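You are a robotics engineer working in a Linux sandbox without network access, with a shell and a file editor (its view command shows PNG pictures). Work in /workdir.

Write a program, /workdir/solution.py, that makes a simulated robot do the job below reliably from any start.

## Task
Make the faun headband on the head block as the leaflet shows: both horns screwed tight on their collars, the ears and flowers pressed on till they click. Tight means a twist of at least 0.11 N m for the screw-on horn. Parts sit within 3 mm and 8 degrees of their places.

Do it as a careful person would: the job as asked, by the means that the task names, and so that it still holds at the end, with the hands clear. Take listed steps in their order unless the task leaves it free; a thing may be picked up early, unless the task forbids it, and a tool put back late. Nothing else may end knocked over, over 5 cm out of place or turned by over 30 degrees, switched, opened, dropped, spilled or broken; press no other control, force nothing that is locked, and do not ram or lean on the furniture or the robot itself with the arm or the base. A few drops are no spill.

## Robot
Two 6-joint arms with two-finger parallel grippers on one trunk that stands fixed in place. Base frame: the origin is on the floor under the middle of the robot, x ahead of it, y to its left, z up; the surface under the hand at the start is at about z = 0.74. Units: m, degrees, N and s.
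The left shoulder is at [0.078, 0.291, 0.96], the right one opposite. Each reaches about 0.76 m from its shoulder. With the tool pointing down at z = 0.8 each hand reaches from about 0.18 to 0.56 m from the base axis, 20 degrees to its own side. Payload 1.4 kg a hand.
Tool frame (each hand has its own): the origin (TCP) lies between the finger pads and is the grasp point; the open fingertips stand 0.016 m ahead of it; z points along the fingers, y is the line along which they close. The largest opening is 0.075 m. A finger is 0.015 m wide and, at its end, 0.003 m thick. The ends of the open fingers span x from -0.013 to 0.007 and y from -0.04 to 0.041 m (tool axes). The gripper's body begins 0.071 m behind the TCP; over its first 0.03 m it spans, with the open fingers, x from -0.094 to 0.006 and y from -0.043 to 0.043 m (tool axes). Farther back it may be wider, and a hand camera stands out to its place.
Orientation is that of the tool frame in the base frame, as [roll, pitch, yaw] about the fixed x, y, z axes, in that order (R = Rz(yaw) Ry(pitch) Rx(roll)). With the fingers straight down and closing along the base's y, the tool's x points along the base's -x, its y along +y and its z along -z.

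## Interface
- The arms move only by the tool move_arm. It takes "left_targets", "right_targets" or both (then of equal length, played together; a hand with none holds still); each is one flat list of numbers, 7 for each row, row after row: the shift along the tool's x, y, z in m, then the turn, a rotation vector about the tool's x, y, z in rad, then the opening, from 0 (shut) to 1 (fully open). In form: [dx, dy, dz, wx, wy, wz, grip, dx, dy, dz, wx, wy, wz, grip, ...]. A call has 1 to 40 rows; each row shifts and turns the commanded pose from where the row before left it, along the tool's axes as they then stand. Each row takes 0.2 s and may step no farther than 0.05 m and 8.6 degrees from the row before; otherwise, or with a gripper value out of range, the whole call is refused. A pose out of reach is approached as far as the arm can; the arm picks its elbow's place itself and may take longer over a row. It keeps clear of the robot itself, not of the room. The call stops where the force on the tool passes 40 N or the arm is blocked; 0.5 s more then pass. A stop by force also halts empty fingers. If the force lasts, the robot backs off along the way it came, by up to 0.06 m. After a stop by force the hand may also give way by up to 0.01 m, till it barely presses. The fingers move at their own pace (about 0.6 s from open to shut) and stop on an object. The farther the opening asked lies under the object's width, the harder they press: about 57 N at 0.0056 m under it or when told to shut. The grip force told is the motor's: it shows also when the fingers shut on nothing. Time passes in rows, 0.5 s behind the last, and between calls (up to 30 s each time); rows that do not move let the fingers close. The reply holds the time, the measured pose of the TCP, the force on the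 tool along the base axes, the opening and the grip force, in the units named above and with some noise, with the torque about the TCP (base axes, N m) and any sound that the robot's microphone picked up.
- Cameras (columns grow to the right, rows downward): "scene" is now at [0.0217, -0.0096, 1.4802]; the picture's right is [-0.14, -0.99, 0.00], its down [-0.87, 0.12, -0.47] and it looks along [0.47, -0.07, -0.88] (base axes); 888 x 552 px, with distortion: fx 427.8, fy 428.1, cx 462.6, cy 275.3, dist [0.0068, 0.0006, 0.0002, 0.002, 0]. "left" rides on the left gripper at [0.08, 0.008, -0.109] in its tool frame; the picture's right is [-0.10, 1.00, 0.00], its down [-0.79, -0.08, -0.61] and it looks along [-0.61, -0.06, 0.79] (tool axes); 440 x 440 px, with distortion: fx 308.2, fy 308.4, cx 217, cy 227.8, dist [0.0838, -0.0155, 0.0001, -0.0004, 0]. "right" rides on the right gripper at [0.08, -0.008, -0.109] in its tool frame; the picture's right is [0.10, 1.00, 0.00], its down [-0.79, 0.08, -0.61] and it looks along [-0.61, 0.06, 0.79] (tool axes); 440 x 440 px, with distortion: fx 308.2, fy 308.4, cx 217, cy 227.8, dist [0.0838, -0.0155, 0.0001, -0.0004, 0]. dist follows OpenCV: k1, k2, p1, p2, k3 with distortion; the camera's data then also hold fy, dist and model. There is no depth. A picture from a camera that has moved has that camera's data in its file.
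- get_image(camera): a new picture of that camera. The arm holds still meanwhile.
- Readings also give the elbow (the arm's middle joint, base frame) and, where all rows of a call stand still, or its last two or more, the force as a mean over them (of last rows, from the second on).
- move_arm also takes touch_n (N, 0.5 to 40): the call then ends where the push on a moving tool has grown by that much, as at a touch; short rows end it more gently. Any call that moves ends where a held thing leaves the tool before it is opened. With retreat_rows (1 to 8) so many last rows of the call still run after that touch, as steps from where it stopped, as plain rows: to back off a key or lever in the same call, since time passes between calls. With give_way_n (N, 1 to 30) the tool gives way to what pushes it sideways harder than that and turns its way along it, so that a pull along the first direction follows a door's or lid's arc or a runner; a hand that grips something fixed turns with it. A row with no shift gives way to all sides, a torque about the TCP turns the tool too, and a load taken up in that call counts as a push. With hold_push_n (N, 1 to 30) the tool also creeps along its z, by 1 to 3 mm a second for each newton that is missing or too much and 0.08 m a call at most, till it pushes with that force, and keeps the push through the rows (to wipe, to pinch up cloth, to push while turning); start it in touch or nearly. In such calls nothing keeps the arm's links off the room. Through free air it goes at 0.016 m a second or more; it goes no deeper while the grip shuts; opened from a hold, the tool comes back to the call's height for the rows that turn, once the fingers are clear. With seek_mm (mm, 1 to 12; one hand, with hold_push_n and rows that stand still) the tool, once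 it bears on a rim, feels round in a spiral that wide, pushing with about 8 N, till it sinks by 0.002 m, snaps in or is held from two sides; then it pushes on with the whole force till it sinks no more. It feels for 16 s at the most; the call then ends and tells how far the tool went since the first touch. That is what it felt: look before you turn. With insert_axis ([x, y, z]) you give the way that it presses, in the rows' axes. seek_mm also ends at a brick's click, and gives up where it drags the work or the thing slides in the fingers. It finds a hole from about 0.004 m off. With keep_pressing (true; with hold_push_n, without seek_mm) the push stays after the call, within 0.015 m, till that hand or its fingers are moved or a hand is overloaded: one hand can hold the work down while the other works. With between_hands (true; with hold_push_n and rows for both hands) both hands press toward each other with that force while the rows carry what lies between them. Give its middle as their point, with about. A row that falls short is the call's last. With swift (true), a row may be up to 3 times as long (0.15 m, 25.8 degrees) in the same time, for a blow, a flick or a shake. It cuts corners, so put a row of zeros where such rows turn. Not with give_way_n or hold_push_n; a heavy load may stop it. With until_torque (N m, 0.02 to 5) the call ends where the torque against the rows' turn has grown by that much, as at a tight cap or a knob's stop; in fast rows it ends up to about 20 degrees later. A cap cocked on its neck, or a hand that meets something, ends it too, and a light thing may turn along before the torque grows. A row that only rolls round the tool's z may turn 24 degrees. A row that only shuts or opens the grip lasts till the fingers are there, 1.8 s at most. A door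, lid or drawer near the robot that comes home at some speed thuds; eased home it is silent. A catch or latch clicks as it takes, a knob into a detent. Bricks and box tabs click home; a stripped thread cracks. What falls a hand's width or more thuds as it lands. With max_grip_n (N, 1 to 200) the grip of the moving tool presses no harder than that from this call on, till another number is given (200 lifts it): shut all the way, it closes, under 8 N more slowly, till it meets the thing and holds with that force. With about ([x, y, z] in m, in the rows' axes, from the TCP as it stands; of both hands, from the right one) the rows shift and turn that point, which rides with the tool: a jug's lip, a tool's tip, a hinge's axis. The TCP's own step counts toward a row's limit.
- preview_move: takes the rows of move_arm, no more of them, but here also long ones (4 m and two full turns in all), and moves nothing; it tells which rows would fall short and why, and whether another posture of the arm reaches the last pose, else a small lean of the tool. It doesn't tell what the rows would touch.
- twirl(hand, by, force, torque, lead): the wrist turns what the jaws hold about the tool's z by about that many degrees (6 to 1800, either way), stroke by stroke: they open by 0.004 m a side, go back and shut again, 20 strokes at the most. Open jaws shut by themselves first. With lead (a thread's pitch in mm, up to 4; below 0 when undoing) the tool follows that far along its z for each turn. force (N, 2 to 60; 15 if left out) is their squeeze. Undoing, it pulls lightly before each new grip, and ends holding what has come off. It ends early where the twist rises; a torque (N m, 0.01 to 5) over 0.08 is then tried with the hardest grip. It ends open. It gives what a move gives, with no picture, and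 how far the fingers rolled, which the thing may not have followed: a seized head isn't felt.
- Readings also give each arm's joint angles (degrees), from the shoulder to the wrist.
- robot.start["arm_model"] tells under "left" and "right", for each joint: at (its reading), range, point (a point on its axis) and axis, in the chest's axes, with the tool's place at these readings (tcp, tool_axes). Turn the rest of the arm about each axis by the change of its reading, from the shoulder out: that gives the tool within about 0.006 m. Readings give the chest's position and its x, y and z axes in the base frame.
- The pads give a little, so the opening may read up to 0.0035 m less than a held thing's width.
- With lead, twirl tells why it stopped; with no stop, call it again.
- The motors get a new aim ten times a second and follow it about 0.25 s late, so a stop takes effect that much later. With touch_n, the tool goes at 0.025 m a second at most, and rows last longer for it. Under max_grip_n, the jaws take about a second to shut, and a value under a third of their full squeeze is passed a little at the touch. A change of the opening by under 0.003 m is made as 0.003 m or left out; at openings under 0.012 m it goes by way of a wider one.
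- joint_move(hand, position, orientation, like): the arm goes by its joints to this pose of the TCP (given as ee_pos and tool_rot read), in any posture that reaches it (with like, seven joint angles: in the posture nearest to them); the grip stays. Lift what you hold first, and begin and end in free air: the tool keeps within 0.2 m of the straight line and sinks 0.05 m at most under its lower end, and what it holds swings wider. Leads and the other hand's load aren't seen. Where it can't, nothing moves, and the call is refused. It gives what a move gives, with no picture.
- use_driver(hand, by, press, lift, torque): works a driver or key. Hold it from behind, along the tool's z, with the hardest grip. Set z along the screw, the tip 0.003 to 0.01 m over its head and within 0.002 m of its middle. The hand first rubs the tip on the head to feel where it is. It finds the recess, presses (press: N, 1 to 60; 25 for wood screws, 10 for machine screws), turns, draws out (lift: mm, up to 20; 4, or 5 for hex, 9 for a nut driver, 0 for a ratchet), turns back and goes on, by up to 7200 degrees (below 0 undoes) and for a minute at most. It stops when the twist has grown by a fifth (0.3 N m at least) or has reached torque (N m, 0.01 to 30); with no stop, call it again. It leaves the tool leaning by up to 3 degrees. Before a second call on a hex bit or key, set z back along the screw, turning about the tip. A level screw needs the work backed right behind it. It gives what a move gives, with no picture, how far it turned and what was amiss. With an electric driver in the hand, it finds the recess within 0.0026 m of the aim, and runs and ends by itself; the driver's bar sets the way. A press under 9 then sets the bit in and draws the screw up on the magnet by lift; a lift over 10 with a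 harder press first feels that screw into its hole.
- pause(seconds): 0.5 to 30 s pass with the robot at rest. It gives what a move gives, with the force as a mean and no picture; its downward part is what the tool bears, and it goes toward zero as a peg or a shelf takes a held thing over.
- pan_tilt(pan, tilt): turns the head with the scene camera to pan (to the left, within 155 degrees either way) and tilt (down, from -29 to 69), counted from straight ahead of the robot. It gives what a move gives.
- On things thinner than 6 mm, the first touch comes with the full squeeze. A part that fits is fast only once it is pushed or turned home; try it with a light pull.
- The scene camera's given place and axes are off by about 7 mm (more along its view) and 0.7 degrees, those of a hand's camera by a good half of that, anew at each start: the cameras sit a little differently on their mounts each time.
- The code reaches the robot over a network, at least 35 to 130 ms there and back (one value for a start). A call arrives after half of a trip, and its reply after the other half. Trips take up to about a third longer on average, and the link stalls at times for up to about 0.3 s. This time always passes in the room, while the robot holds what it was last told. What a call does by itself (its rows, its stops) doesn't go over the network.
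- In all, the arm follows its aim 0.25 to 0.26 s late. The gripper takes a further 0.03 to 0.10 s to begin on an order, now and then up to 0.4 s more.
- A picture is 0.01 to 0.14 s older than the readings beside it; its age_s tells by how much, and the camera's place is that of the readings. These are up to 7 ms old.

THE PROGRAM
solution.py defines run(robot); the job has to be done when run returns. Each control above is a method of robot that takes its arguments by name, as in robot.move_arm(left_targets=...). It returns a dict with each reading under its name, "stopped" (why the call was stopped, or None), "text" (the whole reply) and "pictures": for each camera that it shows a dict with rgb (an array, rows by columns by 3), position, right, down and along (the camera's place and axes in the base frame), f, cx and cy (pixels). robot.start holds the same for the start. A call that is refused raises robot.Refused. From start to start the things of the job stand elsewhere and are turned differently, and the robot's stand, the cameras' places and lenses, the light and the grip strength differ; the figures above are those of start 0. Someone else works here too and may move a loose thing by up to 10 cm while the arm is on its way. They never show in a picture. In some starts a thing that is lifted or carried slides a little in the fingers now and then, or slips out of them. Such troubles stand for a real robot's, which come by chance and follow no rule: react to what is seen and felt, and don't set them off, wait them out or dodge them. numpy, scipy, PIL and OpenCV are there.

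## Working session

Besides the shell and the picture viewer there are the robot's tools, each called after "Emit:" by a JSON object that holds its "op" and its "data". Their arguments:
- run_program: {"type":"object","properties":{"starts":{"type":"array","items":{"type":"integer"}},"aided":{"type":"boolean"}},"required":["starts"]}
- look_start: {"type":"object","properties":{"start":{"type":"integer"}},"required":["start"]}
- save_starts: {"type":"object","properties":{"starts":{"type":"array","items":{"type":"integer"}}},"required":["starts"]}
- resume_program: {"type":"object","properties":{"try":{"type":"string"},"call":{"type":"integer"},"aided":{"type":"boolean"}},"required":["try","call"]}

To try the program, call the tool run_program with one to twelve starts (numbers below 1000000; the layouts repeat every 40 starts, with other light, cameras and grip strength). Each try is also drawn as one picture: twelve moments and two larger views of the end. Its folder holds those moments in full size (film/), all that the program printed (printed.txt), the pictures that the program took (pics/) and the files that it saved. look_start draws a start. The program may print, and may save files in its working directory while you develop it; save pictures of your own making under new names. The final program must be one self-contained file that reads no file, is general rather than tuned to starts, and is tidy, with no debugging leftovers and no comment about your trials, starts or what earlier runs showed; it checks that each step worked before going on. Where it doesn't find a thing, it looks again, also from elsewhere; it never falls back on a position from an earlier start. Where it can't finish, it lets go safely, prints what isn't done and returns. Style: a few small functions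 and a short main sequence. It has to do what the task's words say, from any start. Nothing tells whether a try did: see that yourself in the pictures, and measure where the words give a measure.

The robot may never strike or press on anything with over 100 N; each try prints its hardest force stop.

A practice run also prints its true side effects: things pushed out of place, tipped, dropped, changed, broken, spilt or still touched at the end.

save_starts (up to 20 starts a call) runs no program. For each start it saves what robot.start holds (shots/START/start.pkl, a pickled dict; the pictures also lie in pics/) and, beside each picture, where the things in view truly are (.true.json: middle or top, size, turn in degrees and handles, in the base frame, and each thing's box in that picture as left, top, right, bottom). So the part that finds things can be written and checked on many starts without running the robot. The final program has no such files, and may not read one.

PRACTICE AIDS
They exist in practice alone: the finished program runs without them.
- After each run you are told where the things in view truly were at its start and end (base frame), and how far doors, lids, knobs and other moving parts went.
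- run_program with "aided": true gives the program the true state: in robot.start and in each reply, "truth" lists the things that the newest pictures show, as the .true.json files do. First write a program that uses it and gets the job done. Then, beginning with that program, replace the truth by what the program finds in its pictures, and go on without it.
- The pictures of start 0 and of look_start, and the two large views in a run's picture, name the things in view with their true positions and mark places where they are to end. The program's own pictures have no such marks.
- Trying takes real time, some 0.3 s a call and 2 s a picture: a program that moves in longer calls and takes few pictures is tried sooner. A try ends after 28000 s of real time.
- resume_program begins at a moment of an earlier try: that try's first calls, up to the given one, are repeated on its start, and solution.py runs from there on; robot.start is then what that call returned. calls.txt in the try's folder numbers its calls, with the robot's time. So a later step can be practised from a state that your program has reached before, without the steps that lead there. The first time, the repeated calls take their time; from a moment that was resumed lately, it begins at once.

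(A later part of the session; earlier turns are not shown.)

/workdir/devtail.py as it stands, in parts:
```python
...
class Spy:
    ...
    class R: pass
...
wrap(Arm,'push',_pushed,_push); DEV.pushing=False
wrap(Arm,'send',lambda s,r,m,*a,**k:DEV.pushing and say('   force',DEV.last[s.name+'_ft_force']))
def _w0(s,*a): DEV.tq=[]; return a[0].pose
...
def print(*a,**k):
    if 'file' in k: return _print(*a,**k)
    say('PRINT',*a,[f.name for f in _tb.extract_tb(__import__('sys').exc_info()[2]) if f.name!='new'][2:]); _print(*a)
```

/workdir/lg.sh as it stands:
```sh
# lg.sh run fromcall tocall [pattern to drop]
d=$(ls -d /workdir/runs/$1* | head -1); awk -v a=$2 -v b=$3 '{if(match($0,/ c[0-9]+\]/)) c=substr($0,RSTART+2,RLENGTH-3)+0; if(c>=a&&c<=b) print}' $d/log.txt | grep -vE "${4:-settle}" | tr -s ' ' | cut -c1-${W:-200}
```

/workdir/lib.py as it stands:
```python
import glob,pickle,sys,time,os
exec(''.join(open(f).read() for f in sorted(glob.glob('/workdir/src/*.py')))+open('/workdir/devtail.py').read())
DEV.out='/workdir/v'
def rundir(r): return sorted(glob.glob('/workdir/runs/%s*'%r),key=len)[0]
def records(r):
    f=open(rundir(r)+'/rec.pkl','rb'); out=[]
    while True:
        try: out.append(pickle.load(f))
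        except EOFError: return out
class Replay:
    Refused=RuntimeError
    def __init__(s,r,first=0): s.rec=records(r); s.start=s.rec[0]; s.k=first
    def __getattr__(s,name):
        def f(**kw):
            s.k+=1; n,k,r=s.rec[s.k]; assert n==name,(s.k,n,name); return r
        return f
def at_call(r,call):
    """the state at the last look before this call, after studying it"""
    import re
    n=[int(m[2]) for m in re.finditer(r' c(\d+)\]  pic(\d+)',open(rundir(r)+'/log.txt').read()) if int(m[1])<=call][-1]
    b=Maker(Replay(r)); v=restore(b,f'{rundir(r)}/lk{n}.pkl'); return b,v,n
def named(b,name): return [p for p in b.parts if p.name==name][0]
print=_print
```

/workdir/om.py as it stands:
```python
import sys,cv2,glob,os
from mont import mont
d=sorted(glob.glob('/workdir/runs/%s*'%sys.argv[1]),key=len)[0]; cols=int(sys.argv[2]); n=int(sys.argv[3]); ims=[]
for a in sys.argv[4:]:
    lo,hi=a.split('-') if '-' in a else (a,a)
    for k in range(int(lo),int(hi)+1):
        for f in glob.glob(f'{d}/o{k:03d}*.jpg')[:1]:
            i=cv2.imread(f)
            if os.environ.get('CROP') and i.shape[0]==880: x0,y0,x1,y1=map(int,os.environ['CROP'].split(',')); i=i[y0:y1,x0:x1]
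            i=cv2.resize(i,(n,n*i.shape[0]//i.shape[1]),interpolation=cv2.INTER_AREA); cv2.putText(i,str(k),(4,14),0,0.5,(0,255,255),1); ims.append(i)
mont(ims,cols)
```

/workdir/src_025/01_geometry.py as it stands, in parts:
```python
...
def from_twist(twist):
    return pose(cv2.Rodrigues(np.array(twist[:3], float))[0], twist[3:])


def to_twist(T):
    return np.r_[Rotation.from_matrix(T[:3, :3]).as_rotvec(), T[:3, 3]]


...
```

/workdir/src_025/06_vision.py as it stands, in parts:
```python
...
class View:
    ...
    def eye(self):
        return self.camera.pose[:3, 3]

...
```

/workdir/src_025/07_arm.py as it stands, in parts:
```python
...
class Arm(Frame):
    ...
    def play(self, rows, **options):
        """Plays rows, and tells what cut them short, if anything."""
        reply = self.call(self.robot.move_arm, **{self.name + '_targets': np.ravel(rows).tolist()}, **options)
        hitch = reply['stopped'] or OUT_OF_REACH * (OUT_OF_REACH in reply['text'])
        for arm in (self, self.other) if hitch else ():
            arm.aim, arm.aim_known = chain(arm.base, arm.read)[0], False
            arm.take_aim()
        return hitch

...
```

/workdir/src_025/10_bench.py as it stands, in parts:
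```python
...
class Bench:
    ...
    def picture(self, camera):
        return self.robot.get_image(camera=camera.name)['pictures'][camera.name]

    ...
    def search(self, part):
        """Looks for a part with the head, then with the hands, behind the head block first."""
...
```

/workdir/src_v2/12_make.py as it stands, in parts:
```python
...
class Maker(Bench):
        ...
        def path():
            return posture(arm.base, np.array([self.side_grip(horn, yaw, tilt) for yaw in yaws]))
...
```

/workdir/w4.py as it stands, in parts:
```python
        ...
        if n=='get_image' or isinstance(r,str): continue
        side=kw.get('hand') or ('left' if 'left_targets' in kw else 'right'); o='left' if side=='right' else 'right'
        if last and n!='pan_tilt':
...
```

```bash
cd /workdir && grep -h "TWIST.*True" runs/025_*/log.txt | sed "s/^\[ *[0-9.]* //; s/TWIST//; s/0\././g; s/, / /g" | tr -s ' ' | cut -d']' -f2 | tr '\n' ';'; echo; grep -h "TWIST.*False" runs/025_*/log.txt | python -c "
import sys,re
print(sorted(max(eval(re.search(r'False (\[.*?\])',l)[1])) for l in sys.stdin)[-12:])"; grep "TEXT" runs/025_*/log.txt | grep -v "None \['heard: \(snap\|click\)'\]" | sed 's/runs.025_start//; s/.log.txt:\[ *[0-9.]*//; s/TEXT move_arm//; s/; the commanded pose is now the measured one//g' | tr -s ' ' | cut -c1-190
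```

```text
 .28 True [.75; .28 True [.3; .28 True [.49; .22 True [.7; .28 True [.78; .28 True [.98; .28 True [.43; .28 True [.18 .41; .28 True [.13 .17 .15 .14 .15 .19 .11 .08 .18 .16 .17 .14 .17 .28; .28 True [.85; .28 True [.16 .11 .84; .28 True [.48; .28 True [.99; .28 True [.45; .28 True [.24 .37; .28 True [.13 -.04 .12 .12 .38; .28 True [.18 .13 .2 .42; .28 True [.16 .09 .16 .12 .04 .1 .63; .28 True [.17 .24 .17 .42; .28 True [.03 .23 .2 .31; .28 True [.02 .0 .01 .03 .01 .0 .13 .08 .47; .28 True [.42; .28 True [.2 .88;
[0.12, 0.12, 0.12, 0.13, 0.13, 0.13, 0.13, 0.13, 0.14, 0.14, 0.15, 0.21]
10 c1055] stopped in row 6 (left hand): the held thing left the tool ['stopped in row 6 (left hand): the held thing left the tool']
12 c761] None ['right hand out of reach, approached as far as the arm can: row 5 (row 5: joint 4, 6 at its end (1 is at the shoulder); short by 0.004 m and 0.0 degrees)']
13 c189] stopped in row 7 (left hand): the held thing left the tool ['stopped in row 7 (left hand): the held thing left the tool']
13 c190] TEXT joint_move None ['heard: thud, thud']
18 c644] stopped in row 10 (right hand): the held thing left the tool ['stopped in row 10 (right hand): the held thing left the tool']
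18 c1323] stopped in row 11 (right hand): the arm was blocked ['heard: snap', 'stopped in row 11 (right hand): the arm was blocked']
18 c1410] None ['right hand out of reach, approached as far as the arm can: row 1 (row 1: joint 4 at its end (1 is at the shoulder); short by 0.003 m and 1.0 degrees)']
18 c1430] None ['right hand out of reach, approached as far as the arm can: row 1 (row 1: joint 4 at its end (1 is at the shoulder); short by 0.009 m and 2.0 degrees)']
18 c1433] None ['right hand out of reach, approached as far as the arm can: row 1 (row 1: joint 4 at its end (1 is at the shoulder); short by 0.007 m and 4.0 degrees)']
18 c1436] None ['right hand out of reach, approached as far as the arm can: row 1 (row 1: joint 4 at its end (1 is at the shoulder); short by 0.007 m and 4.0 degrees)']
18 c1439] None ['right hand out of reach, approached as far as the arm can: row 2 (row 2: joint 4 at its end (1 is at the shoulder); short by 0.006 m and 1.0 degrees)']
18 c1454] None ['heard: thud']
18 c1718] None ['heard: thud, thud']
2 c1400] stopped in row 11 (right hand): the arm was blocked ['heard: snap', 'stopped in row 11 (right hand): the arm was blocked']
2 c1448] None ['right hand out of reach, approached as far as the arm can: row 1 (row 1: joint 5 at its end (1 is at the shoulder); short by 0.006 m and 3.0 degrees)']
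2 c1674] None ['heard: thud, thud, thud']
4 c950] stopped in row 11 (right hand): the arm was blocked ['stopped in row 11 (right hand): the arm was blocked']
6 c417] stopped in row 7 (right hand): the held thing left the tool ['stopped in row 7 (right hand): the held thing left the tool']
6 c1370] stopped in row 8 (right hand): the force on the tool passed its limit at 52 N (the readings are from after the stop) ['stopped in row 8 (right hand): the force on the tool passed it
```

```bash
cd /workdir && W=150 sh lg.sh 025_start2 1396 1404 "settle| pic"; W=150 sh lg.sh 025_start4 946 954 "settle| pic";  W=150 sh lg.sh 025_start6 1362 1373 "settle| pic"; cat > w7.py <<'E'
from lib import *
import re
for d in sorted(glob.glob('runs/%s'%sys.argv[1])):
    run=os.path.basename(d); R=records(run); out=[]
    for k,(n,kw,r) in enumerate(R[1:],1):
        if n!='move_arm' or isinstance(r,str): continue
        side='left' if 'left_targets' in kw else 'right'; F=np.linalg.norm(r[side+'_ft_force']); rows=np.reshape(kw[side+'_targets'],(-1,7))
        if ('snap' in r['text'] or F>11 or r['stopped']) and rows[0,6]==0 and 7<len(rows)<18:
            T=np.eye(4)
            for row in rows: T=T@from_twist([*row[3:6],*row[:3]*1000])
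            prev=[x[2] for x in R[k-3:k] if x[0]!='get_image'][-1]; t=to_twist(T)
            out.append(f"c{k}:{np.linalg.norm(t[3:]):.0f}mm/{np.degrees(np.linalg.norm(t[:3])):.0f}d/{F:.0f}N/m{1000*np.linalg.norm(np.subtract(r[side+'_ee_pos'],prev[side+'_ee_pos'])):.0f}"+'*'*('snap' in r['text'])+'!'*bool(r['stopped']))
    print(run[9:],*out)
E
python w7.py '025*'
```

```text
[3007.9 c1396] force [-2.8, 3.0, 14.6]
[3009.5 c1397] force [-0.4, 1.2, -0.5]
[3009.5 c1397] pushed [ 4.22 0.08 -13.35] [-1.35 -0.03 -0.96] [0.2 0.2 0.4] 
[3012.1 c1398] force [-7.3, 1.5, 20.7]
[3013.9 c1399] force [-2.1, -1.9, -1.8]
[3013.9 c1399] pushed [ 6.63 0.12 -20.98] [-2.49 1.47 0.03] [0.3 0.1 0.3] 
[3017.3 c1400] TEXT move_arm stopped in row 11 (right hand): the arm was blocked; the commanded pose is now the measured one ['heard: snap', 'stopped 
[3018.9 c1402] PRINT left daisy: the right arm was stopped in row 11 (right hand): the arm was blocked; the commanded pose is now the measured one ['c
[3020.9 c1403] force [1.7, 2.3, -3.8]
[3020.9 c1403] PLAN left daisy right w27 [ 0.63 0.56 -0.54] seat -45
[3028.1 c1404] force [1.5, 2.5, 3.3]
[2165.5 c946] force [-5.5, -0.7, 12.9]
[2166.9 c947] force [-1.0, -0.5, 0.5]
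[2166.9 c947] pushed [ 4.14 -0.15 -13.37] [-1.13 1.67 -0.17] [0.3 0.1 0.4] 
[2169.4 c948] force [-6.6, 0.8, 20.3]
[2171.2 c949] force [0.1, -0.1, -1.1]
[2171.2 c949] pushed [ 6.51 -0.24 -21.01] [-2.56 0.47 -0.4 ] [0. 0.2 0.4] 
[2174.5 c950] TEXT move_arm stopped in row 11 (right hand): the arm was blocked; the commanded pose is now the measured one ['stopped in row 11 (right
[2176.0 c952] PRINT left daisy: the right arm was stopped in row 11 (right hand): the arm was blocked; the commanded pose is now the measured one ['ca
[2178.2 c953] force [-0.4, -1.4, -0.8]
[2178.2 c953] PLAN left daisy right w27 [ 0.53 0.53 -0.67] seat -45
[2185.4 c954] force [0.7, 0.3, -0.8]
[3161.5 c1362] force [-0.7, -1.9, 1.8]
[3162.7 c1363] force [-1.7, -3.0, -2.0]
[3162.7 c1363] pushed [ 0.87 -0.03 -2.87] [ 1.25 -0.67 -5.44] [-0.2 -0.2 -0. ] 
[3162.7 c1365] off [ 0.5 -0.6 -179.2 1.3 -1.3 5.3]
[3162.7 c1365] LOWER right daisy None [ 0.5 -0.6 -179.2 1.3 -1.3 5.3] band [ 0.3 -0.1 0.2 -0.1 0.5 0. ] head [-0.1 0. 0.3]
[3166.8 c1366] force [-6.2, -6.4, 11.4]
[3167.9 c1367] force [-1.9, -1.4, -1.6]
[3167.9 c1367] pushed [ 3.98 -0.13 -13.42] [ 0.38 -0.14 0.02] [ 0. -0. -0.1] 
[3170.1 c1368] force [-8.2, -6.0, 19.9]
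[3171.2 c1369] force [0.5, 1.7, -0.3]
[3171.2 c1369] pushed [ 6.26 -0.21 -21.09] [ 0.52 -0.24 0.17] [-0.4 0.1 -0. ] 
[3173.7 c1370] TEXT move_arm stopped in row 8 (right hand): the force on the tool passed its limit at 52 N (the readings are from after the stop); the
[3175.2 c1372] PRINT right daisy: the right arm was stopped in row 8 (right hand): the force on the tool passed its limit at 52 N (the readings are fr
[3177.3 c1373] force [0.0, 0.0, -0.2]
[3177.3 c1373] PLAN right daisy right w27 [-0.48 0.29 -0.82] seat -135
0 c916:72mm/12d/15N/m6* c1060:64mm/11d/13N/m6* c1101:88mm/16d/13N/m6* c1353:99mm/18d/15N/m8* c1407:107mm/19d/14N/m7* c1446:121mm/23d/14N/m8* c1492:75mm/13d/15N/m6*
1 c1429:58mm/11d/13N/m3 c1431:99mm/18d/24N/m8 c1433:130mm/25d/30N/m12 c1435:146mm/28d/34N/m13 c1534:48mm/9d/16N/m3* c1571:82mm/16d/15N/m5* c1629:65mm/10d/16N/m4* c1687:43mm/5d/13N/m3* c1823:100mm/19d/15N/m5* c1866:87mm/17d/17N/m5 c1868:136mm/27d/24N/m11 c1870:178mm/37d/29N/m18* c1908:79mm/15d/13N/m5*
10 c990:62mm/11d/16N/m5* c1180:80mm/15d/12N/m5* c1225:60mm/11d/14N/m5* c1285:55mm/9d/14N/m4* c1331:75mm/13d/15N/m5* c1387:98mm/19d/13N/m8* c1427:58mm/10d/14N/m5*
12 c915:60mm/11d/13N/m5* c1009:57mm/10d/16N/m5* c1061:67mm/13d/14N/m6* c1105:64mm/11d/12N/m4* c1150:60mm/11d/14N/m6* c1201:87mm/16d/14N/m7* c1249:98mm/18d/13N/m8 c1251:153mm/30d/22N/m13 c1300:80mm/14d/14N/m6*
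13 c720:65mm/11d/13N/m6* c823:67mm/11d/14N/m5* c870:79mm/15d/13N/m7* c913:64mm/10d/14N/m5* c961:80mm/15d/11N/m8* c1016:61mm/9d/12N/m4* c1061:79mm/14d/12N/m8* c1137:94mm/18d/14N/m7 c1139:149mm/29d/20N/m11*
18 c644:95mm/25d/2N/m96! c1000:75mm/12d/12N/m7* c1095:76mm/12d/13N/m6* c1138:77mm/13d/13N/m7* c1182:88mm/15d/13N/m7* c1232:76mm/12d/13N/m5* c1319:116mm/21d/14N/m8 c1321:183mm/34d/22N/m18 c1323:239mm/46d/4N/m7*! c1445:88mm/20d/14N/m12 c1449:155mm/34d/31N/m16 c1451:175mm/39d/35N/m18 c1686:93mm/16d/16N/m9 c1688:146mm/26d/22N/m11 c1690:187mm/35d/30N/m28 c1692:208mm/38d/33N/m24
2 c1126:63mm/11d/13N/m6* c1221:70mm/11d/14N/m4* c1260:61mm/11d/12N/m5* c1300:88mm/15d/14N/m6* c1396:131mm/23d/15N/m8 c1398:205mm/36d/22N/m18 c1400:265mm/49d/2N/m7*!
3 c962:58mm/10d/13N/m5 c964:98mm/17d/23N/m7 c966:133mm/23d/28N/m15 c968:145mm/26d/32N/m16 c1075:100mm/19d/16N/m8* c1125:129mm/21d/14N/m7* c1173:61mm/9d/14N/m6* c1230:50mm/8d/13N/m3* c1367:45mm/5d/14N/m4* c1449:79mm/15d/14N/m6* c1493:103mm/16d/16N/m6*
4 c715:62mm/11d/15N/m5* c804:70mm/11d/16N/m5* c851:100mm/15d/13N/m7* c889:95mm/17d/13N/m6* c946:131mm/22d/14N/m10 c948:203mm/36d/21N/m20 c950:265mm/48d/5N/m7! c1101:106mm/18d/15N/m8 c1103:167mm/28d/23N/m11 c1105:224mm/38d/30N/m22 c1107:248mm/43d/34N/m23 c1126:49mm/8d/15N/m2 c1128:87mm/14d/24N/m7 c1130:116mm/19d/32N/m10 c1132:130mm/22d/34N/m11 c1190:74mm/13d/15N/m5* c1366:126mm/23d/16N/m9* c1410:69mm/12d/14N/m5*
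5 c1370:54mm/9d/14N/m4* c1408:47mm/11d/13N/m4* c1444:46mm/8d/13N/m4* c1493:37mm/7d/13N/m3* c1552:54mm/8d/14N/m4* c1602:93mm/20d/16N/m5* c1683:50mm/11d/14N/m4 c1685:80mm/18d/21N/m7 c1687:107mm/24d/25N/m15*
6 c753:59mm/11d/12N/m5* c984:47mm/9d/13N/m4* c1022:67mm/13d/14N/m5* c1064:62mm/13d/14N/m5* c1366:45mm/7d/14N/m3 c1368:71mm/12d/22N/m5 c1370:97mm/16d/4N/m16! c1496:75mm/14d/14N/m6* c1537:46mm/7d/13N/m3* c1576:90mm/18d/14N/m6 c1578:142mm/29d/22N/m13 c1580:187mm/39d/26N/m24* c1616:40mm/5d/14N/m4 c1618:63mm/8d/21N/m5 c1620:87mm/11d/25N/m21*
9 c703:50mm/9d/13N/m5* c805:67mm/11d/13N/m7* c842:46mm/9d/13N/m4* c891:62mm/8d/13N/m5* c935:44mm/8d/14N/m4* c1005:95mm/19d/12N/m7* c1047:114mm/23d/14N/m9* c1092:55mm/11d/13N/m5*
```

```bash
cd /workdir && F="settle| pic| force \[|fingers"; W=125 sh lg.sh 025_start4 1092 1140 "$F"; echo; W=125 sh lg.sh 025_start1 1424 1470 "$F"; echo;  W=125 sh lg.sh 025_start3 958 1000 "$F"; W=60 sh lg.sh 025_start4 940 1140 "settle" | grep pic | awk '{print $2,$3,$4}' | tr '\n' ' '
```

```text
[2399.2 c1092] off [ 0.9 0.6 44.4 0.8 -0.6 9.3]
[2411.9 c1098] pushed [ 0.87 -0.03 -2.87] [ 0.61 -1.38 -7.71] [-0.5 -0.1 -0.4] 
[2411.9 c1100] off [ 0.7 2.2 46.3 0.5 -1.2 2.1]
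[2411.9 c1100] LOWER left daisy None [ 0.7 2.2 46.3 0.5 -1.2 2.1] band [-0.1 -0.3 -0.2 -0.1 0.6 -0.1] head [-0. 0.3 0.1]
[2417.6 c1102] pushed [ 4.04 -0.15 -13.4 ] [0.42 0.58 0.11] [-0. 0.1 -0.1] 
[2421.7 c1104] pushed [ 6.35 -0.24 -21.06] [-0.61 0.89 0.3 ] [-0.3 0.3 0. ] 
[2426.0 c1106] pushed [ 8.66 -0.33 -28.72] [-1.12 -0.08 -1.1 ] [0.1 0.1 0. ] 
[2430.8 c1108] pushed [ 9.82 -0.37 -32.55] [-0.29 0.35 0.66] [ 0.2 -0.2 0.1] 
[2430.8 c1108] PRESS left daisy None [ 0.9 2.2 46.4 -1.2 0.5 2. ] band [-0.1 -0.3 -0.2 -0.1 0.6 -0.1] head [-0. 0.3 0.1]
[2433.7 c1112] IS_HOME left daisy True [-1.1 3.2 45.4 -0.1 0.1 1.8] band [ 0.3 -0.3 -0.2 -0.2 0.7 -0.2] head [0. 0.4 0.1]
[2433.7 c1112] TOUCH left daisy left 0 [ 0.25 -0.93 0.26 0.07 -0.25 -0.97]
[2466.4 c1127] pushed [ 3.56 -0.15 -13.54] [ 0.42 -0.01 0.62] [ 0.1 -0.3 0. ] 
[2469.7 c1129] pushed [ 5.6 -0.23 -21.27] [ 0.46 -0.11 -0.19] [-0. -0.1 0. ] 
[2473.1 c1131] pushed [ 7.64 -0.32 -29.01] [ 0.3 -0.29 -0.33] [-0.1 -0.1 -0. ] 
[2476.6 c1133] pushed [ 8.66 -0.36 -32.88] [-0.12 -0.15 -0.09] [ 0.2 0.1 -0. ] 
[2476.6 c1133] PRESS left daisy None [-0.9 3.7 45.6 -0.1 -0.2 1.8] band [ 0.3 -0.3 -0.1 -0.1 0.7 -0.2] head [-0.2 0.2 0.1]
[2478.6 c1136] IS_HOME left daisy True [-1. 4.4 45.3 -0.4 -0.5 2. ] band [ 0.4 -0.3 0.1 -0. 0.6 -0.1] head [-0.3 0.2 -0. ]
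[2478.6 c1136] CHECKPOINT left daisy cpu 528 min 67

[2887.8 c1430] pushed [ -0.23 -2.55 -13.76] [ 0.46 -1.07 -0.29] [-0.2 -0.2 -0.1] 
[2891.2 c1432] pushed [ -0.35 -4.01 -21.63] [ 0.03 -0.78 0.18] [-0.3 -0.1 -0.1] 
[2894.9 c1434] pushed [ -0.48 -5.46 -29.49] [ 1.26 -0.02 -0.11] [-0.1 -0.2 0.1] 
[2899.1 c1436] pushed [ -0.55 -6.19 -33.43] [ 0.2 -0.24 -0.25] [-0.1 -0.1 -0. ] 
[2899.1 c1436] PRESS left ear None [-0. 5.3 1.5 -0.1 -0.1 2.2] band [ 0. -0. 0.1 -0.3 -0. -0.3] head [-0.2 -0. -0.5]
[2901.0 c1439] IS_HOME left ear True [ 0.4 5.4 1.2 -0. -0.3 2.2] band [-0. -0.2 -0. -0.2 -0.4 -0.2] head [-0.4 0. -0.6]
[2901.0 c1439] CHECKPOINT left ear cpu 486 min 99
[2915.0 c1444] adopt [('right ear', 521.0, -252.0, 747.0, 81)] missing [] top 0.63
[2915.0 c1444] PLAN right ear right w37 [-0.97 0.23 -0.12] air | left w17 [ 0. -0.71 -0.71] air | right w37 [ 0.26 0.86 -0.45
[2948.2 c1458] GRABBED right ear right [-5.4 -0.4 0.9 -1.4 -2.7 -2.5]
[2948.2 c1458] PLAN right ear right w37 [-0.96 0.25 -0.09] air | left w17 [ 0. -0.71 -0.71] air | right w37 [ 0.26 0.86 -0.45
[2973.8 c1463] PLAN right ear left w17 [ 0. -0.5 -0.87] air | right w37 [ 0.26 0.86 -0.45] seat 0

[2163.7 c963] pushed [ -0.03 -2.39 -13.79] [ 0.27 -2.54 -0.75] [-0.4 0. -0.1] 
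[2167.2 c965] pushed [ -0.05 -3.76 -21.68] [-0.07 -0.43 0.15] [-0.3 -0. -0. ] 
[2170.8 c967] pushed [ -0.07 -5.13 -29.56] [-0.01 -0.8 -0.63] [-0.1 0. -0.1] 
[2175.1 c969] pushed [ -0.08 -5.81 -33.5 ] [ 0.45 -0.79 0.18] [-0.1 0. -0.1] 
[2175.1 c969] PRESS left ear None [-0.1 5.9 0.8 -0.2 -0.2 2.1] band [ 0.3 -0.2 0.5 -0.1 -0.7 -0. ] head [-0.3 0.2 -0.1]
[2177.1 c972] IS_HOME left ear True [-0.6 5.2 1.1 0.3 -0. 1.5] band [ 0.3 -0.2 0.2 -0.1 -0.8 0. ] head [-0.5 0.2 0. ]
[2177.1 c972] CHECKPOINT left ear cpu 429 min 66
[2191.5 c977] adopt [('right ear', 442.0, -4.0, 751.0, 92)] missing ['right pink rose'] top 0.87
[2191.5 c977] PLAN right ear right w37 [-0.87 0.44 -0.23] table | left w22 [-0.71 -0.71 0. ] air | right w37 [ 0.71 0.63 -0.3
[2220.8 c991] GRABBED right ear right [-1.3 0.4 0.3 -3.2 -0.2 -0.9]
[2220.8 c991] PLAN right ear right w37 [-0.86 0.45 -0.23] table | left w22 [-0.71 -0.71 0. ] air | right w37 [ 0.71 0.63 -0.3
c944] pic274 left c945] pic275 right c956] pic276 right c958] pic277 left c961] pic278 left c962] pic279 right c965] pic280 left c966] pic281 right c973] pic282 left c974] pic283 right c981] pic284 left c982] pic285 right c985] pic286 left c986] pic287 right c989] pic288 left c990] pic289 right c993] pic290 left c994] pic291 right c997] pic292 left c998] pic293 right c1000] pic294 left c1001] pic295 right c1004] pic296 left c1005] pic297 right c1008] pic298 left c1009] pic299 right c1011] pic300 left c1012] pic301 right c1014] pic302 left c1015] pic303 right c1018] pic304 left c1019] pic305 right c1024] pic306 right c1026] pic307 left c1029] pic308 left c1030] pic309 right c1037] pic310 left c1038] pic311 right c1045] pic312 left c1046] pic313 right c1050] pic314 left c1051] pic315 right c1054] pic316 left c1055] pic317 right c1059] pic318 left c1060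] pic319 right c1067] pic320 left c1068] pic321 right c1077] pic322 left c1078] pic323 right c1081] pic324 left c1082] pic325 right c1085] pic326 left c1086] pic327 right c1091] pic328 left c1092] pic329 right c1099] pic330 left c1100] pic331 right c1111] pic332 left c1112] pic333 right c1116] pic334 left c1119] pic335 left c1135] pic336 left c1136] pic337 right c1140] pic338 right 
```

```bash
cd /workdir && grep -h "IS_HOME.*\(ear\|rose\|daisy\|sunf\)" runs/025_*/log.txt | python -c "
import sys,re,collections
d=collections.defaultdict(list)
for l in sys.stdin:
    m=re.search(r'IS_HOME (.*?) (True|False) \[(.*?)\]',l); v=list(map(float,m[3].split())); d[m[1].split()[-1]].append(f'{v[5]}/{(v[0]**2+v[1]**2)**.5:.0f}')
for k in d: print(k,*d[k])"; CROP=110,110,330,330 python om.py 025_start4 3 440 330-335; cp v/m.png v/m1.png; W=60 sh lg.sh 025_start1 1418 1440 "settle" | grep -E "pic|off" | cut -c1-50
```

```text
ear 2.5/7 0.6/2 1.8/2 0.7/0 2.2/5 2.2/5 1.7/1 0.8/1 2.3/5 0.5/3 1.3/1 0.1/2 2.3/6 0.4/2 1.5/1 0.8/1 2.3/6 1.0/3 1.8/1 1.0/1 2.5/6 1.0/2 2.0/3 1.0/1 3.9/3 0.8/1 1.5/1 0.7/0 1.9/6 1.5/5 1.4/2 1.0/2 2.5/6 1.0/3 1.5/1 0.7/1 1.6/1 0.6/1 2.4/5 0.8/2 1.4/1 0.7/1 2.5/1 0.9/0 1.6/1 0.8/0
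rose 0.2/0 0.2/2 0.4/1 0.1/2 0.2/0 0.4/1 -0.1/1 -0.0/1 0.3/1 0.3/4 0.2/1 0.1/0 0.5/1 -0.0/1 0.3/2 0.4/0 0.1/1 0.4/1 0.5/2 0.6/1 0.1/1 0.3/0 0.2/1 0.0/2 0.5/1 0.8/2 0.2/1 0.3/1 0.3/0 -1.2/2 0.3/1 0.4/2 0.3/2
daisy 0.5/3 1.2/4 1.2/0 1.5/1 1.0/2 0.8/1 1.6/1 1.2/2 1.2/2 -0.4/3 1.4/6 -79.1/21 0.0/2 1.4/3 1.8/3 2.0/5 1.3/1 0.5/1 1.6/4 -0.0/1 0.2/2 0.1/2 1.1/2
sunflower 0.6/2 0.4/2 0.8/1 1.0/1 0.6/0 -0.8/3 0.8/0 0.8/2 0.3/2 -0.8/2 0.3/4
[2861.6 c1418] pic263 left fix [-0. 0. -0.1 0.3 -0
[2861.6 c1419] pic264 right fix [ 0. -0. -0. 0. 0.
[2877.3 c1423] pic265 left fix [-0.1 -0.1 -0.1 -0.
[2880.7 c1426] pic266 left fix [-0.1 0.1 0.1 1. 0.
[2901.0 c1438] pic267 left fix [-0. -0.1 -0.1 -0.8
[2901.0 c1439] pic268 right fix [-0.1 0.3 -0.1 1. 
```

View /workdir/v/m1.png

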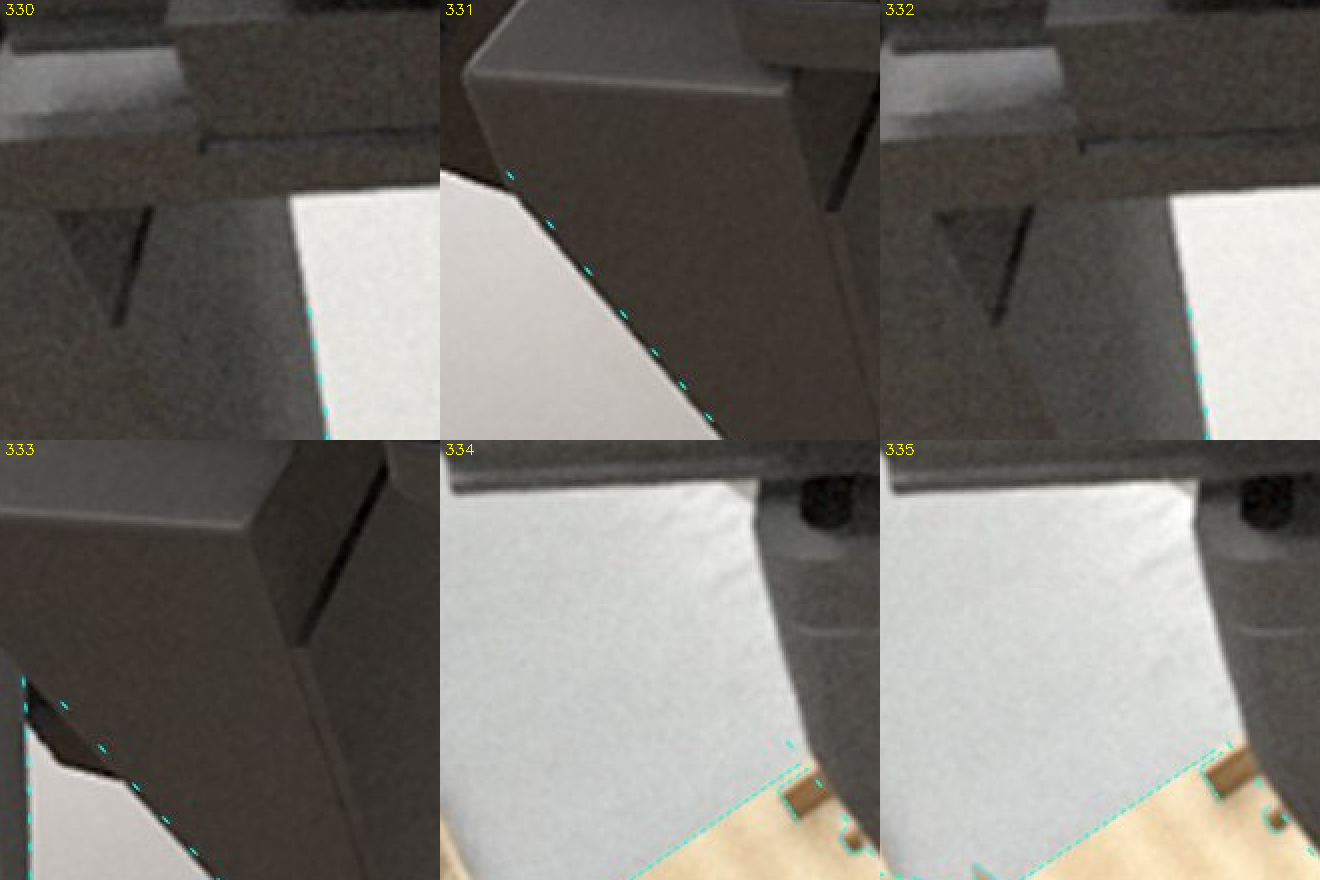

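```bash
cd /workdir && wc -l src/*.py && cat src/07_arm.py
```

```text
    95 src/01_geometry.py
    83 src/02_shape.py
    64 src/03_kin.py
   123 src/04_models.py
    89 src/05_belief.py
   238 src/06_vision.py
    72 src/06x_find.py
   237 src/07_arm.py
   162 src/08_parts.py
    85 src/09_space.py
   238 src/10_bench.py
   155 src/11_plan.py
   314 src/12_make.py
    13 src/13_run.py
  1968 total


# ---------------------------------------------------------------- one arm

FULL_OPENING, PAD, PALM = 75.0, np.array([0.5, 0, 7.0]), np.array([-11, 0, -96.0])
STIFFNESS = 1000 * np.array([68, 68, 68, 9, 9, 9.0])
# How far a joint lags its command: friction, friction under load, sag under load, local friction, local rest.
LAG = np.radians([(0.48, 0.31, 0.36, 0.62, 0.75, 0.8), (0, 0.72, 0.55, 0.4, 0.3, 0), [-0.12] * 6, [0] * 6, [0] * 6]).T
LAG_DOUBT = np.diag(np.radians([0.13, 0.15, 0.12, 0.1, 0.14]) ** 2)
# How far a joint may be off its reading: constant, two waves, flex under load, two kinds of play, local rest.
SKEW = np.radians(np.outer([2.2, 1.5, 1.5, 0.6, 0.2, 0.1, 0.13], np.ones(6)))
USUAL = np.radians([0, 35, 90, 30, 0, 0])
OUT_OF_REACH = 'out of reach'
JOINT_SETS = np.array(list(itertools.product((0, 1), repeat=6)))


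class Arm(Frame):
    """An arm as a frame at its tool. Joint angles are true ones; only `read` and `aim` are the motors'."""

    def __init__(self, robot, belief, side):
        self.robot, self.name, self.sign = robot, side, 1 if side == 'left' else -1
        joints = robot.start['arm_model'][side]['point']
        self.base = 1000 * (np.r_[joints[0][:2], joints[1][2]] + robot.start['chest position'])
        super().__init__(belief, None, np.zeros(SKEW.shape), np.diag(SKEW.ravel() ** 2))
        self.other, self.heading, self.grip, self.heard = None, np.zeros(6), 1.0, ''
        self.lag, self.lag_doubt = LAG, LAG_DOUBT
        self.read = self.angles(robot.start)
        self.take_readings(robot.start)
        self.aim, self.aim_known = chain(self.base, self.read)[0], False
        self.camera = Camera(belief, self, inverse(self.aim) @ camera_pose(robot.start['pictures'][side]), spread(0.3, 3), side)

    def angles(self, reply):
        """The joint readings, refined by the finer reading of the tool's position."""
        flip = -self.sign
        q = np.radians(np.delete(reply[self.name + '_joint angles'], 2) - (0, 0, 0, 0, 90, 0)) * (flip, 1, 1, 1, flip, flip)
        at = chain(self.base, q)[0][:3, 3]
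        J = jacobian(self.base, q, at)[3:]
        return q + J.T @ np.linalg.solve(J @ J.T + 150 ** 2 * np.eye(3), 1000 * np.array(reply[self.name + '_ee_pos']) - at)

    def take_readings(self, reply):
        before, self.read = self.read, self.angles(reply)
        travel = np.degrees(self.read - before)
        self.heading = np.clip(self.heading + travel * 8, -1, 1)
        self.opening, self.torque = 1000 * max(reply[self.name + '_width'], 0), reply[self.name + '_wrist_torque']
        self.shape = hand_shape(round(self.opening * 4) / 4)
        kept = np.ones(SKEW.shape)
        kept[-1] = np.exp(-np.linalg.norm(travel) / 25)
        self.state, fading = self.state * kept, np.r_[1, 1, 1, kept[-1, :2]]
        self.lag, self.lag_doubt = self.lag * fading, LAG_DOUBT + (self.lag_doubt - LAG_DOUBT) * np.outer(fading, fading)
        slope = np.eye(kept.size, len(self.belief.cov), self.span.start) * kept.reshape(-1, 1)
        self.belief.restate(self.span, slope, np.diag((SKEW ** 2 * (1 - kept ** 2)).ravel()))
        self.terms = self.skew_terms(self.read, self.heading)
        self.correct(self.state, np.zeros(SKEW.size))

    def skew_terms(self, read, heading):
        loads, away = load(self.base, read), read - USUAL
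        borne = np.tanh(loads / 0.1)
        return np.array([np.ones(6), np.sin(away), np.cos(away) - 1, loads, borne, heading * (1 - abs(borne)), np.ones(6)])

    def correct(self, state, step):
        self.state = state + step.reshape(SKEW.shape)
        self.q = self.read + (self.state * self.terms).sum(0)
        self.tool, self.joints, _ = chain(self.base, self.q)

    @property
    def pose(self):
        return self.tool

    @property
    def clicked(self):
        return 'snap' in self.heard or 'click' in self.heard

    def slope(self):
        J = np.kron(np.eye(2), self.tool[:3, :3].T) @ jacobian(self.base, self.q, self.tool[:3, 3])
        slope = np.zeros((6, len(self.belief.cov)))
        slope[:, self.span] = (J[:, None] * self.terms).reshape(6, -1)
        return slope

    def links(self, q):
        across, joints = spin(2, q[0])[:, 1], chain(self.base, q)[1]
        return [(shape, pose(np.c_[np.cross(across, unit(b - a)), across, unit(b - a)], a))
                for shape, a, b in zip(LINKS, joints[1:], joints[2:])]

    def solids(self, postures):
        return [solid for q in postures for solid in [(self.shape, chain(self.base, q)[0]), *self.links(q)]]

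    def lag_terms(self, read, heading):
        loads = load(self.base, read)
        return np.array([heading, heading * abs(loads), loads, heading, np.ones(6)]).T

    def learn_lag(self, aim, heading, degrees):
        """Takes in how far the joints that were led on have stayed behind their aim, as known within so many degrees."""
        terms = self.lag_terms(self.read, heading) * (abs(heading[:, None]) > 0.95)
        miss, doubt = aim - self.read - (self.lag * terms).sum(1), self.lag_doubt + LAG_DOUBT * (0, 0, 0, 0.1, 0.1)
        shared = (doubt * terms[:, None]).sum(2)
        gain = shared / ((shared * terms).sum(1) + np.radians(degrees) ** 2 + (miss / 5) ** 2)[:, None]
        self.lag, self.lag_doubt = self.lag + gain * miss[:, None], doubt - gain[..., None] * shared[:, None]

    def command(self, q, heading=np.zeros(6), effort=0):
        """The aim that takes joints which move in these directions to q, and has them exert these torques there."""
        read = q
        for _ in range(3):
            read = q - (self.state * self.skew_terms(read, np.where(heading, heading, self.heading))).sum(0)
        return read + (self.lag * self.lag_terms(read, heading)).sum(1) + effort / STIFFNESS

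    def effort(self, q, point, force):
        """The joint torques for a force at a point of the tool."""
        return jacobian(self.base, q, apply(chain(self.base, q)[0], point))[3:].T @ force

    def call(self, control, **arguments):
        reply = control(**arguments)
        self.heard += ' '.join(line for line in reply['text'].lower().splitlines() if line.startswith('heard'))
        for arm in (self, self.other):
            arm.take_readings(reply)
        return reply

    def take_aim(self):
        """Commands the present pose, since steps from a command that is not quite known go astray."""
        here = chain(self.base, self.read)[0]
        with suppress(self.robot.Refused):
            self.call(self.robot.joint_move, hand=self.name, position=(here[:3, 3] / 1000).tolist(),
                      orientation=Rotation.from_matrix(here[:3, :3]).as_euler('xyz', degrees=True).tolist())
            self.aim, self.aim_known = here, True

    def play(self, rows, **options):
        """Plays rows, and tells what cut them short, if anything."""
        reply = self.call(self.robot.move_arm, **{self.name + '_targets': np.ravel(rows).tolist()}, **options)
        hitch = reply['stopped'] or OUT_OF_REACH * (OUT_OF_REACH in reply['text'])
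        for arm in (self, self.other) if hitch else ():
            arm.aim, arm.aim_known = chain(arm.base, arm.read)[0], False
            arm.take_aim()
        return hitch

    def send(self, aims):
        rows = []
        for aim in aims:
            last = posture(self.base, self.aim)
            jump = to_twist(inverse(self.aim) @ chain(self.base, aim)[0])
            count = int(max(np.linalg.norm(jump[:3]) / 0.14, np.linalg.norm(jump[3:]) / 45)) + 1
            for T in chain(self.base, np.linspace(last, aim, count + 1)[1:])[0]:
                step, self.aim = to_twist(inverse(self.aim) @ T), T
                rows.append([*step[3:] / 1000, *step[:3], self.grip])
        for k in range(0, len(rows), 40):
            hitch = self.play(rows[k:k + 40])
            if hitch == OUT_OF_REACH:
                return
            if hitch:
                raise Trouble(f'the {self.name} arm was {hitch}')

    def leading(self, steps, point, forces):
        """The aims that lead each joint by its friction through these postures, and the directions at the end."""
        headings = np.tanh(np.degrees(np.diff(steps, axis=0)) / 0.03)
        return [self.command(q, way, self.effort(q, point, force)) for q, way, force in zip(steps[1:], headings, forces)], headings[-1]

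    def follow(self, path, pace=1.0, force=np.zeros(3)):
        """Moves through these postures with soft start and stop."""
        path = np.vstack([self.q, path])
        tools = chain(self.base, path)[0]
        jumps = [to_twist(inverse(a) @ b) for a, b in zip(tools, tools[1:])]
        done = np.cumsum([0] + [max(np.linalg.norm(j[:3]) / 0.12, np.linalg.norm(j[3:]) / 35, 1e-6) / pace for j in jumps])
        speed = np.convolve(np.ones(int(done[-1]) + 1), np.ones(3))
        marks = np.r_[0, np.cumsum(speed)] * done[-1] / speed.sum()
        steps = np.array([np.interp(marks, done, joint) for joint in path.T]).T
        aims, heading = self.leading(steps, PAD, itertools.repeat(force))
        self.send([*aims, aims[-1], self.command(path[-1])])
        if not force.any():
            self.learn_lag(aims[-1], heading, 0.13)

    def line(self, target, pace=0.3):
        """Moves the tool straight to a pose."""
        if not self.aim_known:
            self.take_aim()
        way = to_twist(inverse(self.pose) @ target)
        path = posture(self.base, np.array([self.pose @ from_twist(way * share) for share in np.linspace(0.2, 1, 5)]))
        if self.slack(path).min() < -8:
            raise Trouble(f'the {self.name} arm cannot reach that far')
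        self.follow(path, pace)

    def reading(self, q):
        """Roughly what the motors read in a posture."""
        return q - self.state[0] - self.state[1] * np.sin(q - USUAL) - self.state[2] * (np.cos(q - USUAL) - 1)

    def slack(self, q):
        """Degrees left to the nearest joint limit; below zero the posture is out of reach."""
        read = self.reading(q)
        return np.degrees(np.minimum(read - LIMITS[:, 0], LIMITS[:, 1] - read).min(-1))

    def spine(self, q):
        """Points along the arm, from its foot to the middle of the hand, where the robot itself takes them to be."""
        tools, joints, _ = chain(self.base, self.reading(q))
        limbs = [np.linspace(joints[:, k], joints[:, k + 1], 6, axis=1) for k in (1, 2)]
        return np.concatenate([joints[:, :1] - 50 * Z, *limbs, joints[:, 4:], apply(tools, [PALM])], 1)

    def room(self, q, opening):
        """How far the robot takes the hand to be from its stand and from its own upper arm."""
        balls = apply(chain(self.base, self.reading(q))[0], hand_balls(opening))
        far = np.linalg.norm(balls - balls.clip(STAND.points[0], STAND.points[-1]), axis=-1)
        bulky = HAND_BALLS[:, 4] == 0
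        far[:, bulky] = np.minimum(far[:, bulky], distances(balls[:, bulky], self.spine(q)[:, :7]).min(-1) - 42)
        return (far - HAND_BALLS[:, 3]).min(-1)

    def settle(self, target, point, mm=(0.6, 0.6, 1.2), degrees=1.8, tries=6):
        """Nudges as few joints as possible against their friction till a point of the tool is in its place."""
        scale = 1 / np.sqrt(np.diag(spread(degrees, mm)))
        for _ in range(tries):
            at = apply(self.pose, point)
            miss = scale * np.r_[to_twist(target @ inverse(self.pose))[:3], apply(target, point) - at]
            if abs(miss).max() < 1:
                return True
            J = scale[:, None] * jacobian(self.base, self.q, at) * JOINT_SETS[:, None]
            moves = np.linalg.solve(J.mT @ J + 300 * np.eye(6), J.mT @ miss[:, None])
            left = (((J @ moves)[..., 0] - miss) ** 2).sum(1) + (J ** 2).sum((1, 2)) * np.radians(0.1) ** 2
            move, before = moves[1:][left[1:].argmin(), :, 0], self.read
            heading = np.sign(move)
            push = self.command(self.q + move, heading)
            self.send([push] * 3 + [self.command(self.q + move)])
            stuck = (self.read - before) * heading < np.minimum(0.3 * abs(move), 0.001)
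            self.learn_lag(push + np.radians(0.2) * heading * stuck, heading, 0.07)
        return False

    def push(self, point, force, rows=8, travel=np.zeros(3), stir=0):
        """Builds up a force at a point of the tool through the joints' springs, and lets go again.

        Meanwhile the tool may travel a little and stir round in circles, so that a hole finds its pin.
        """
        shares = np.r_[np.linspace(0, 1, rows), 1][:, None]
        shifts = shares * travel + stir * spin(2, np.arange(rows + 1))[..., 0] * (4 * shares * (1 - shares)) ** 0.5
        steps = posture(self.base, np.array([shift(by) @ self.pose for by in shifts]))
        self.send(self.leading(steps, point, force * shares[1:] ** 2.5)[0])
        effort = self.effort(self.q, point, force)
        q = np.linspace(steps[-1], self.q - 0.12 * effort / STIFFNESS, 4)
        self.send([self.command(q[k], effort=effort * (3 - k) / 3) for k in (1, 2, 3)])

    def fingers(self, opening, force=40):
        before, self.grip = self.grip, float(np.clip(opening / FULL_OPENING, 0, 1))
        if self.grip != before:
            self.play([0.0] * 6 + [self.grip], max_grip_n=force)
```

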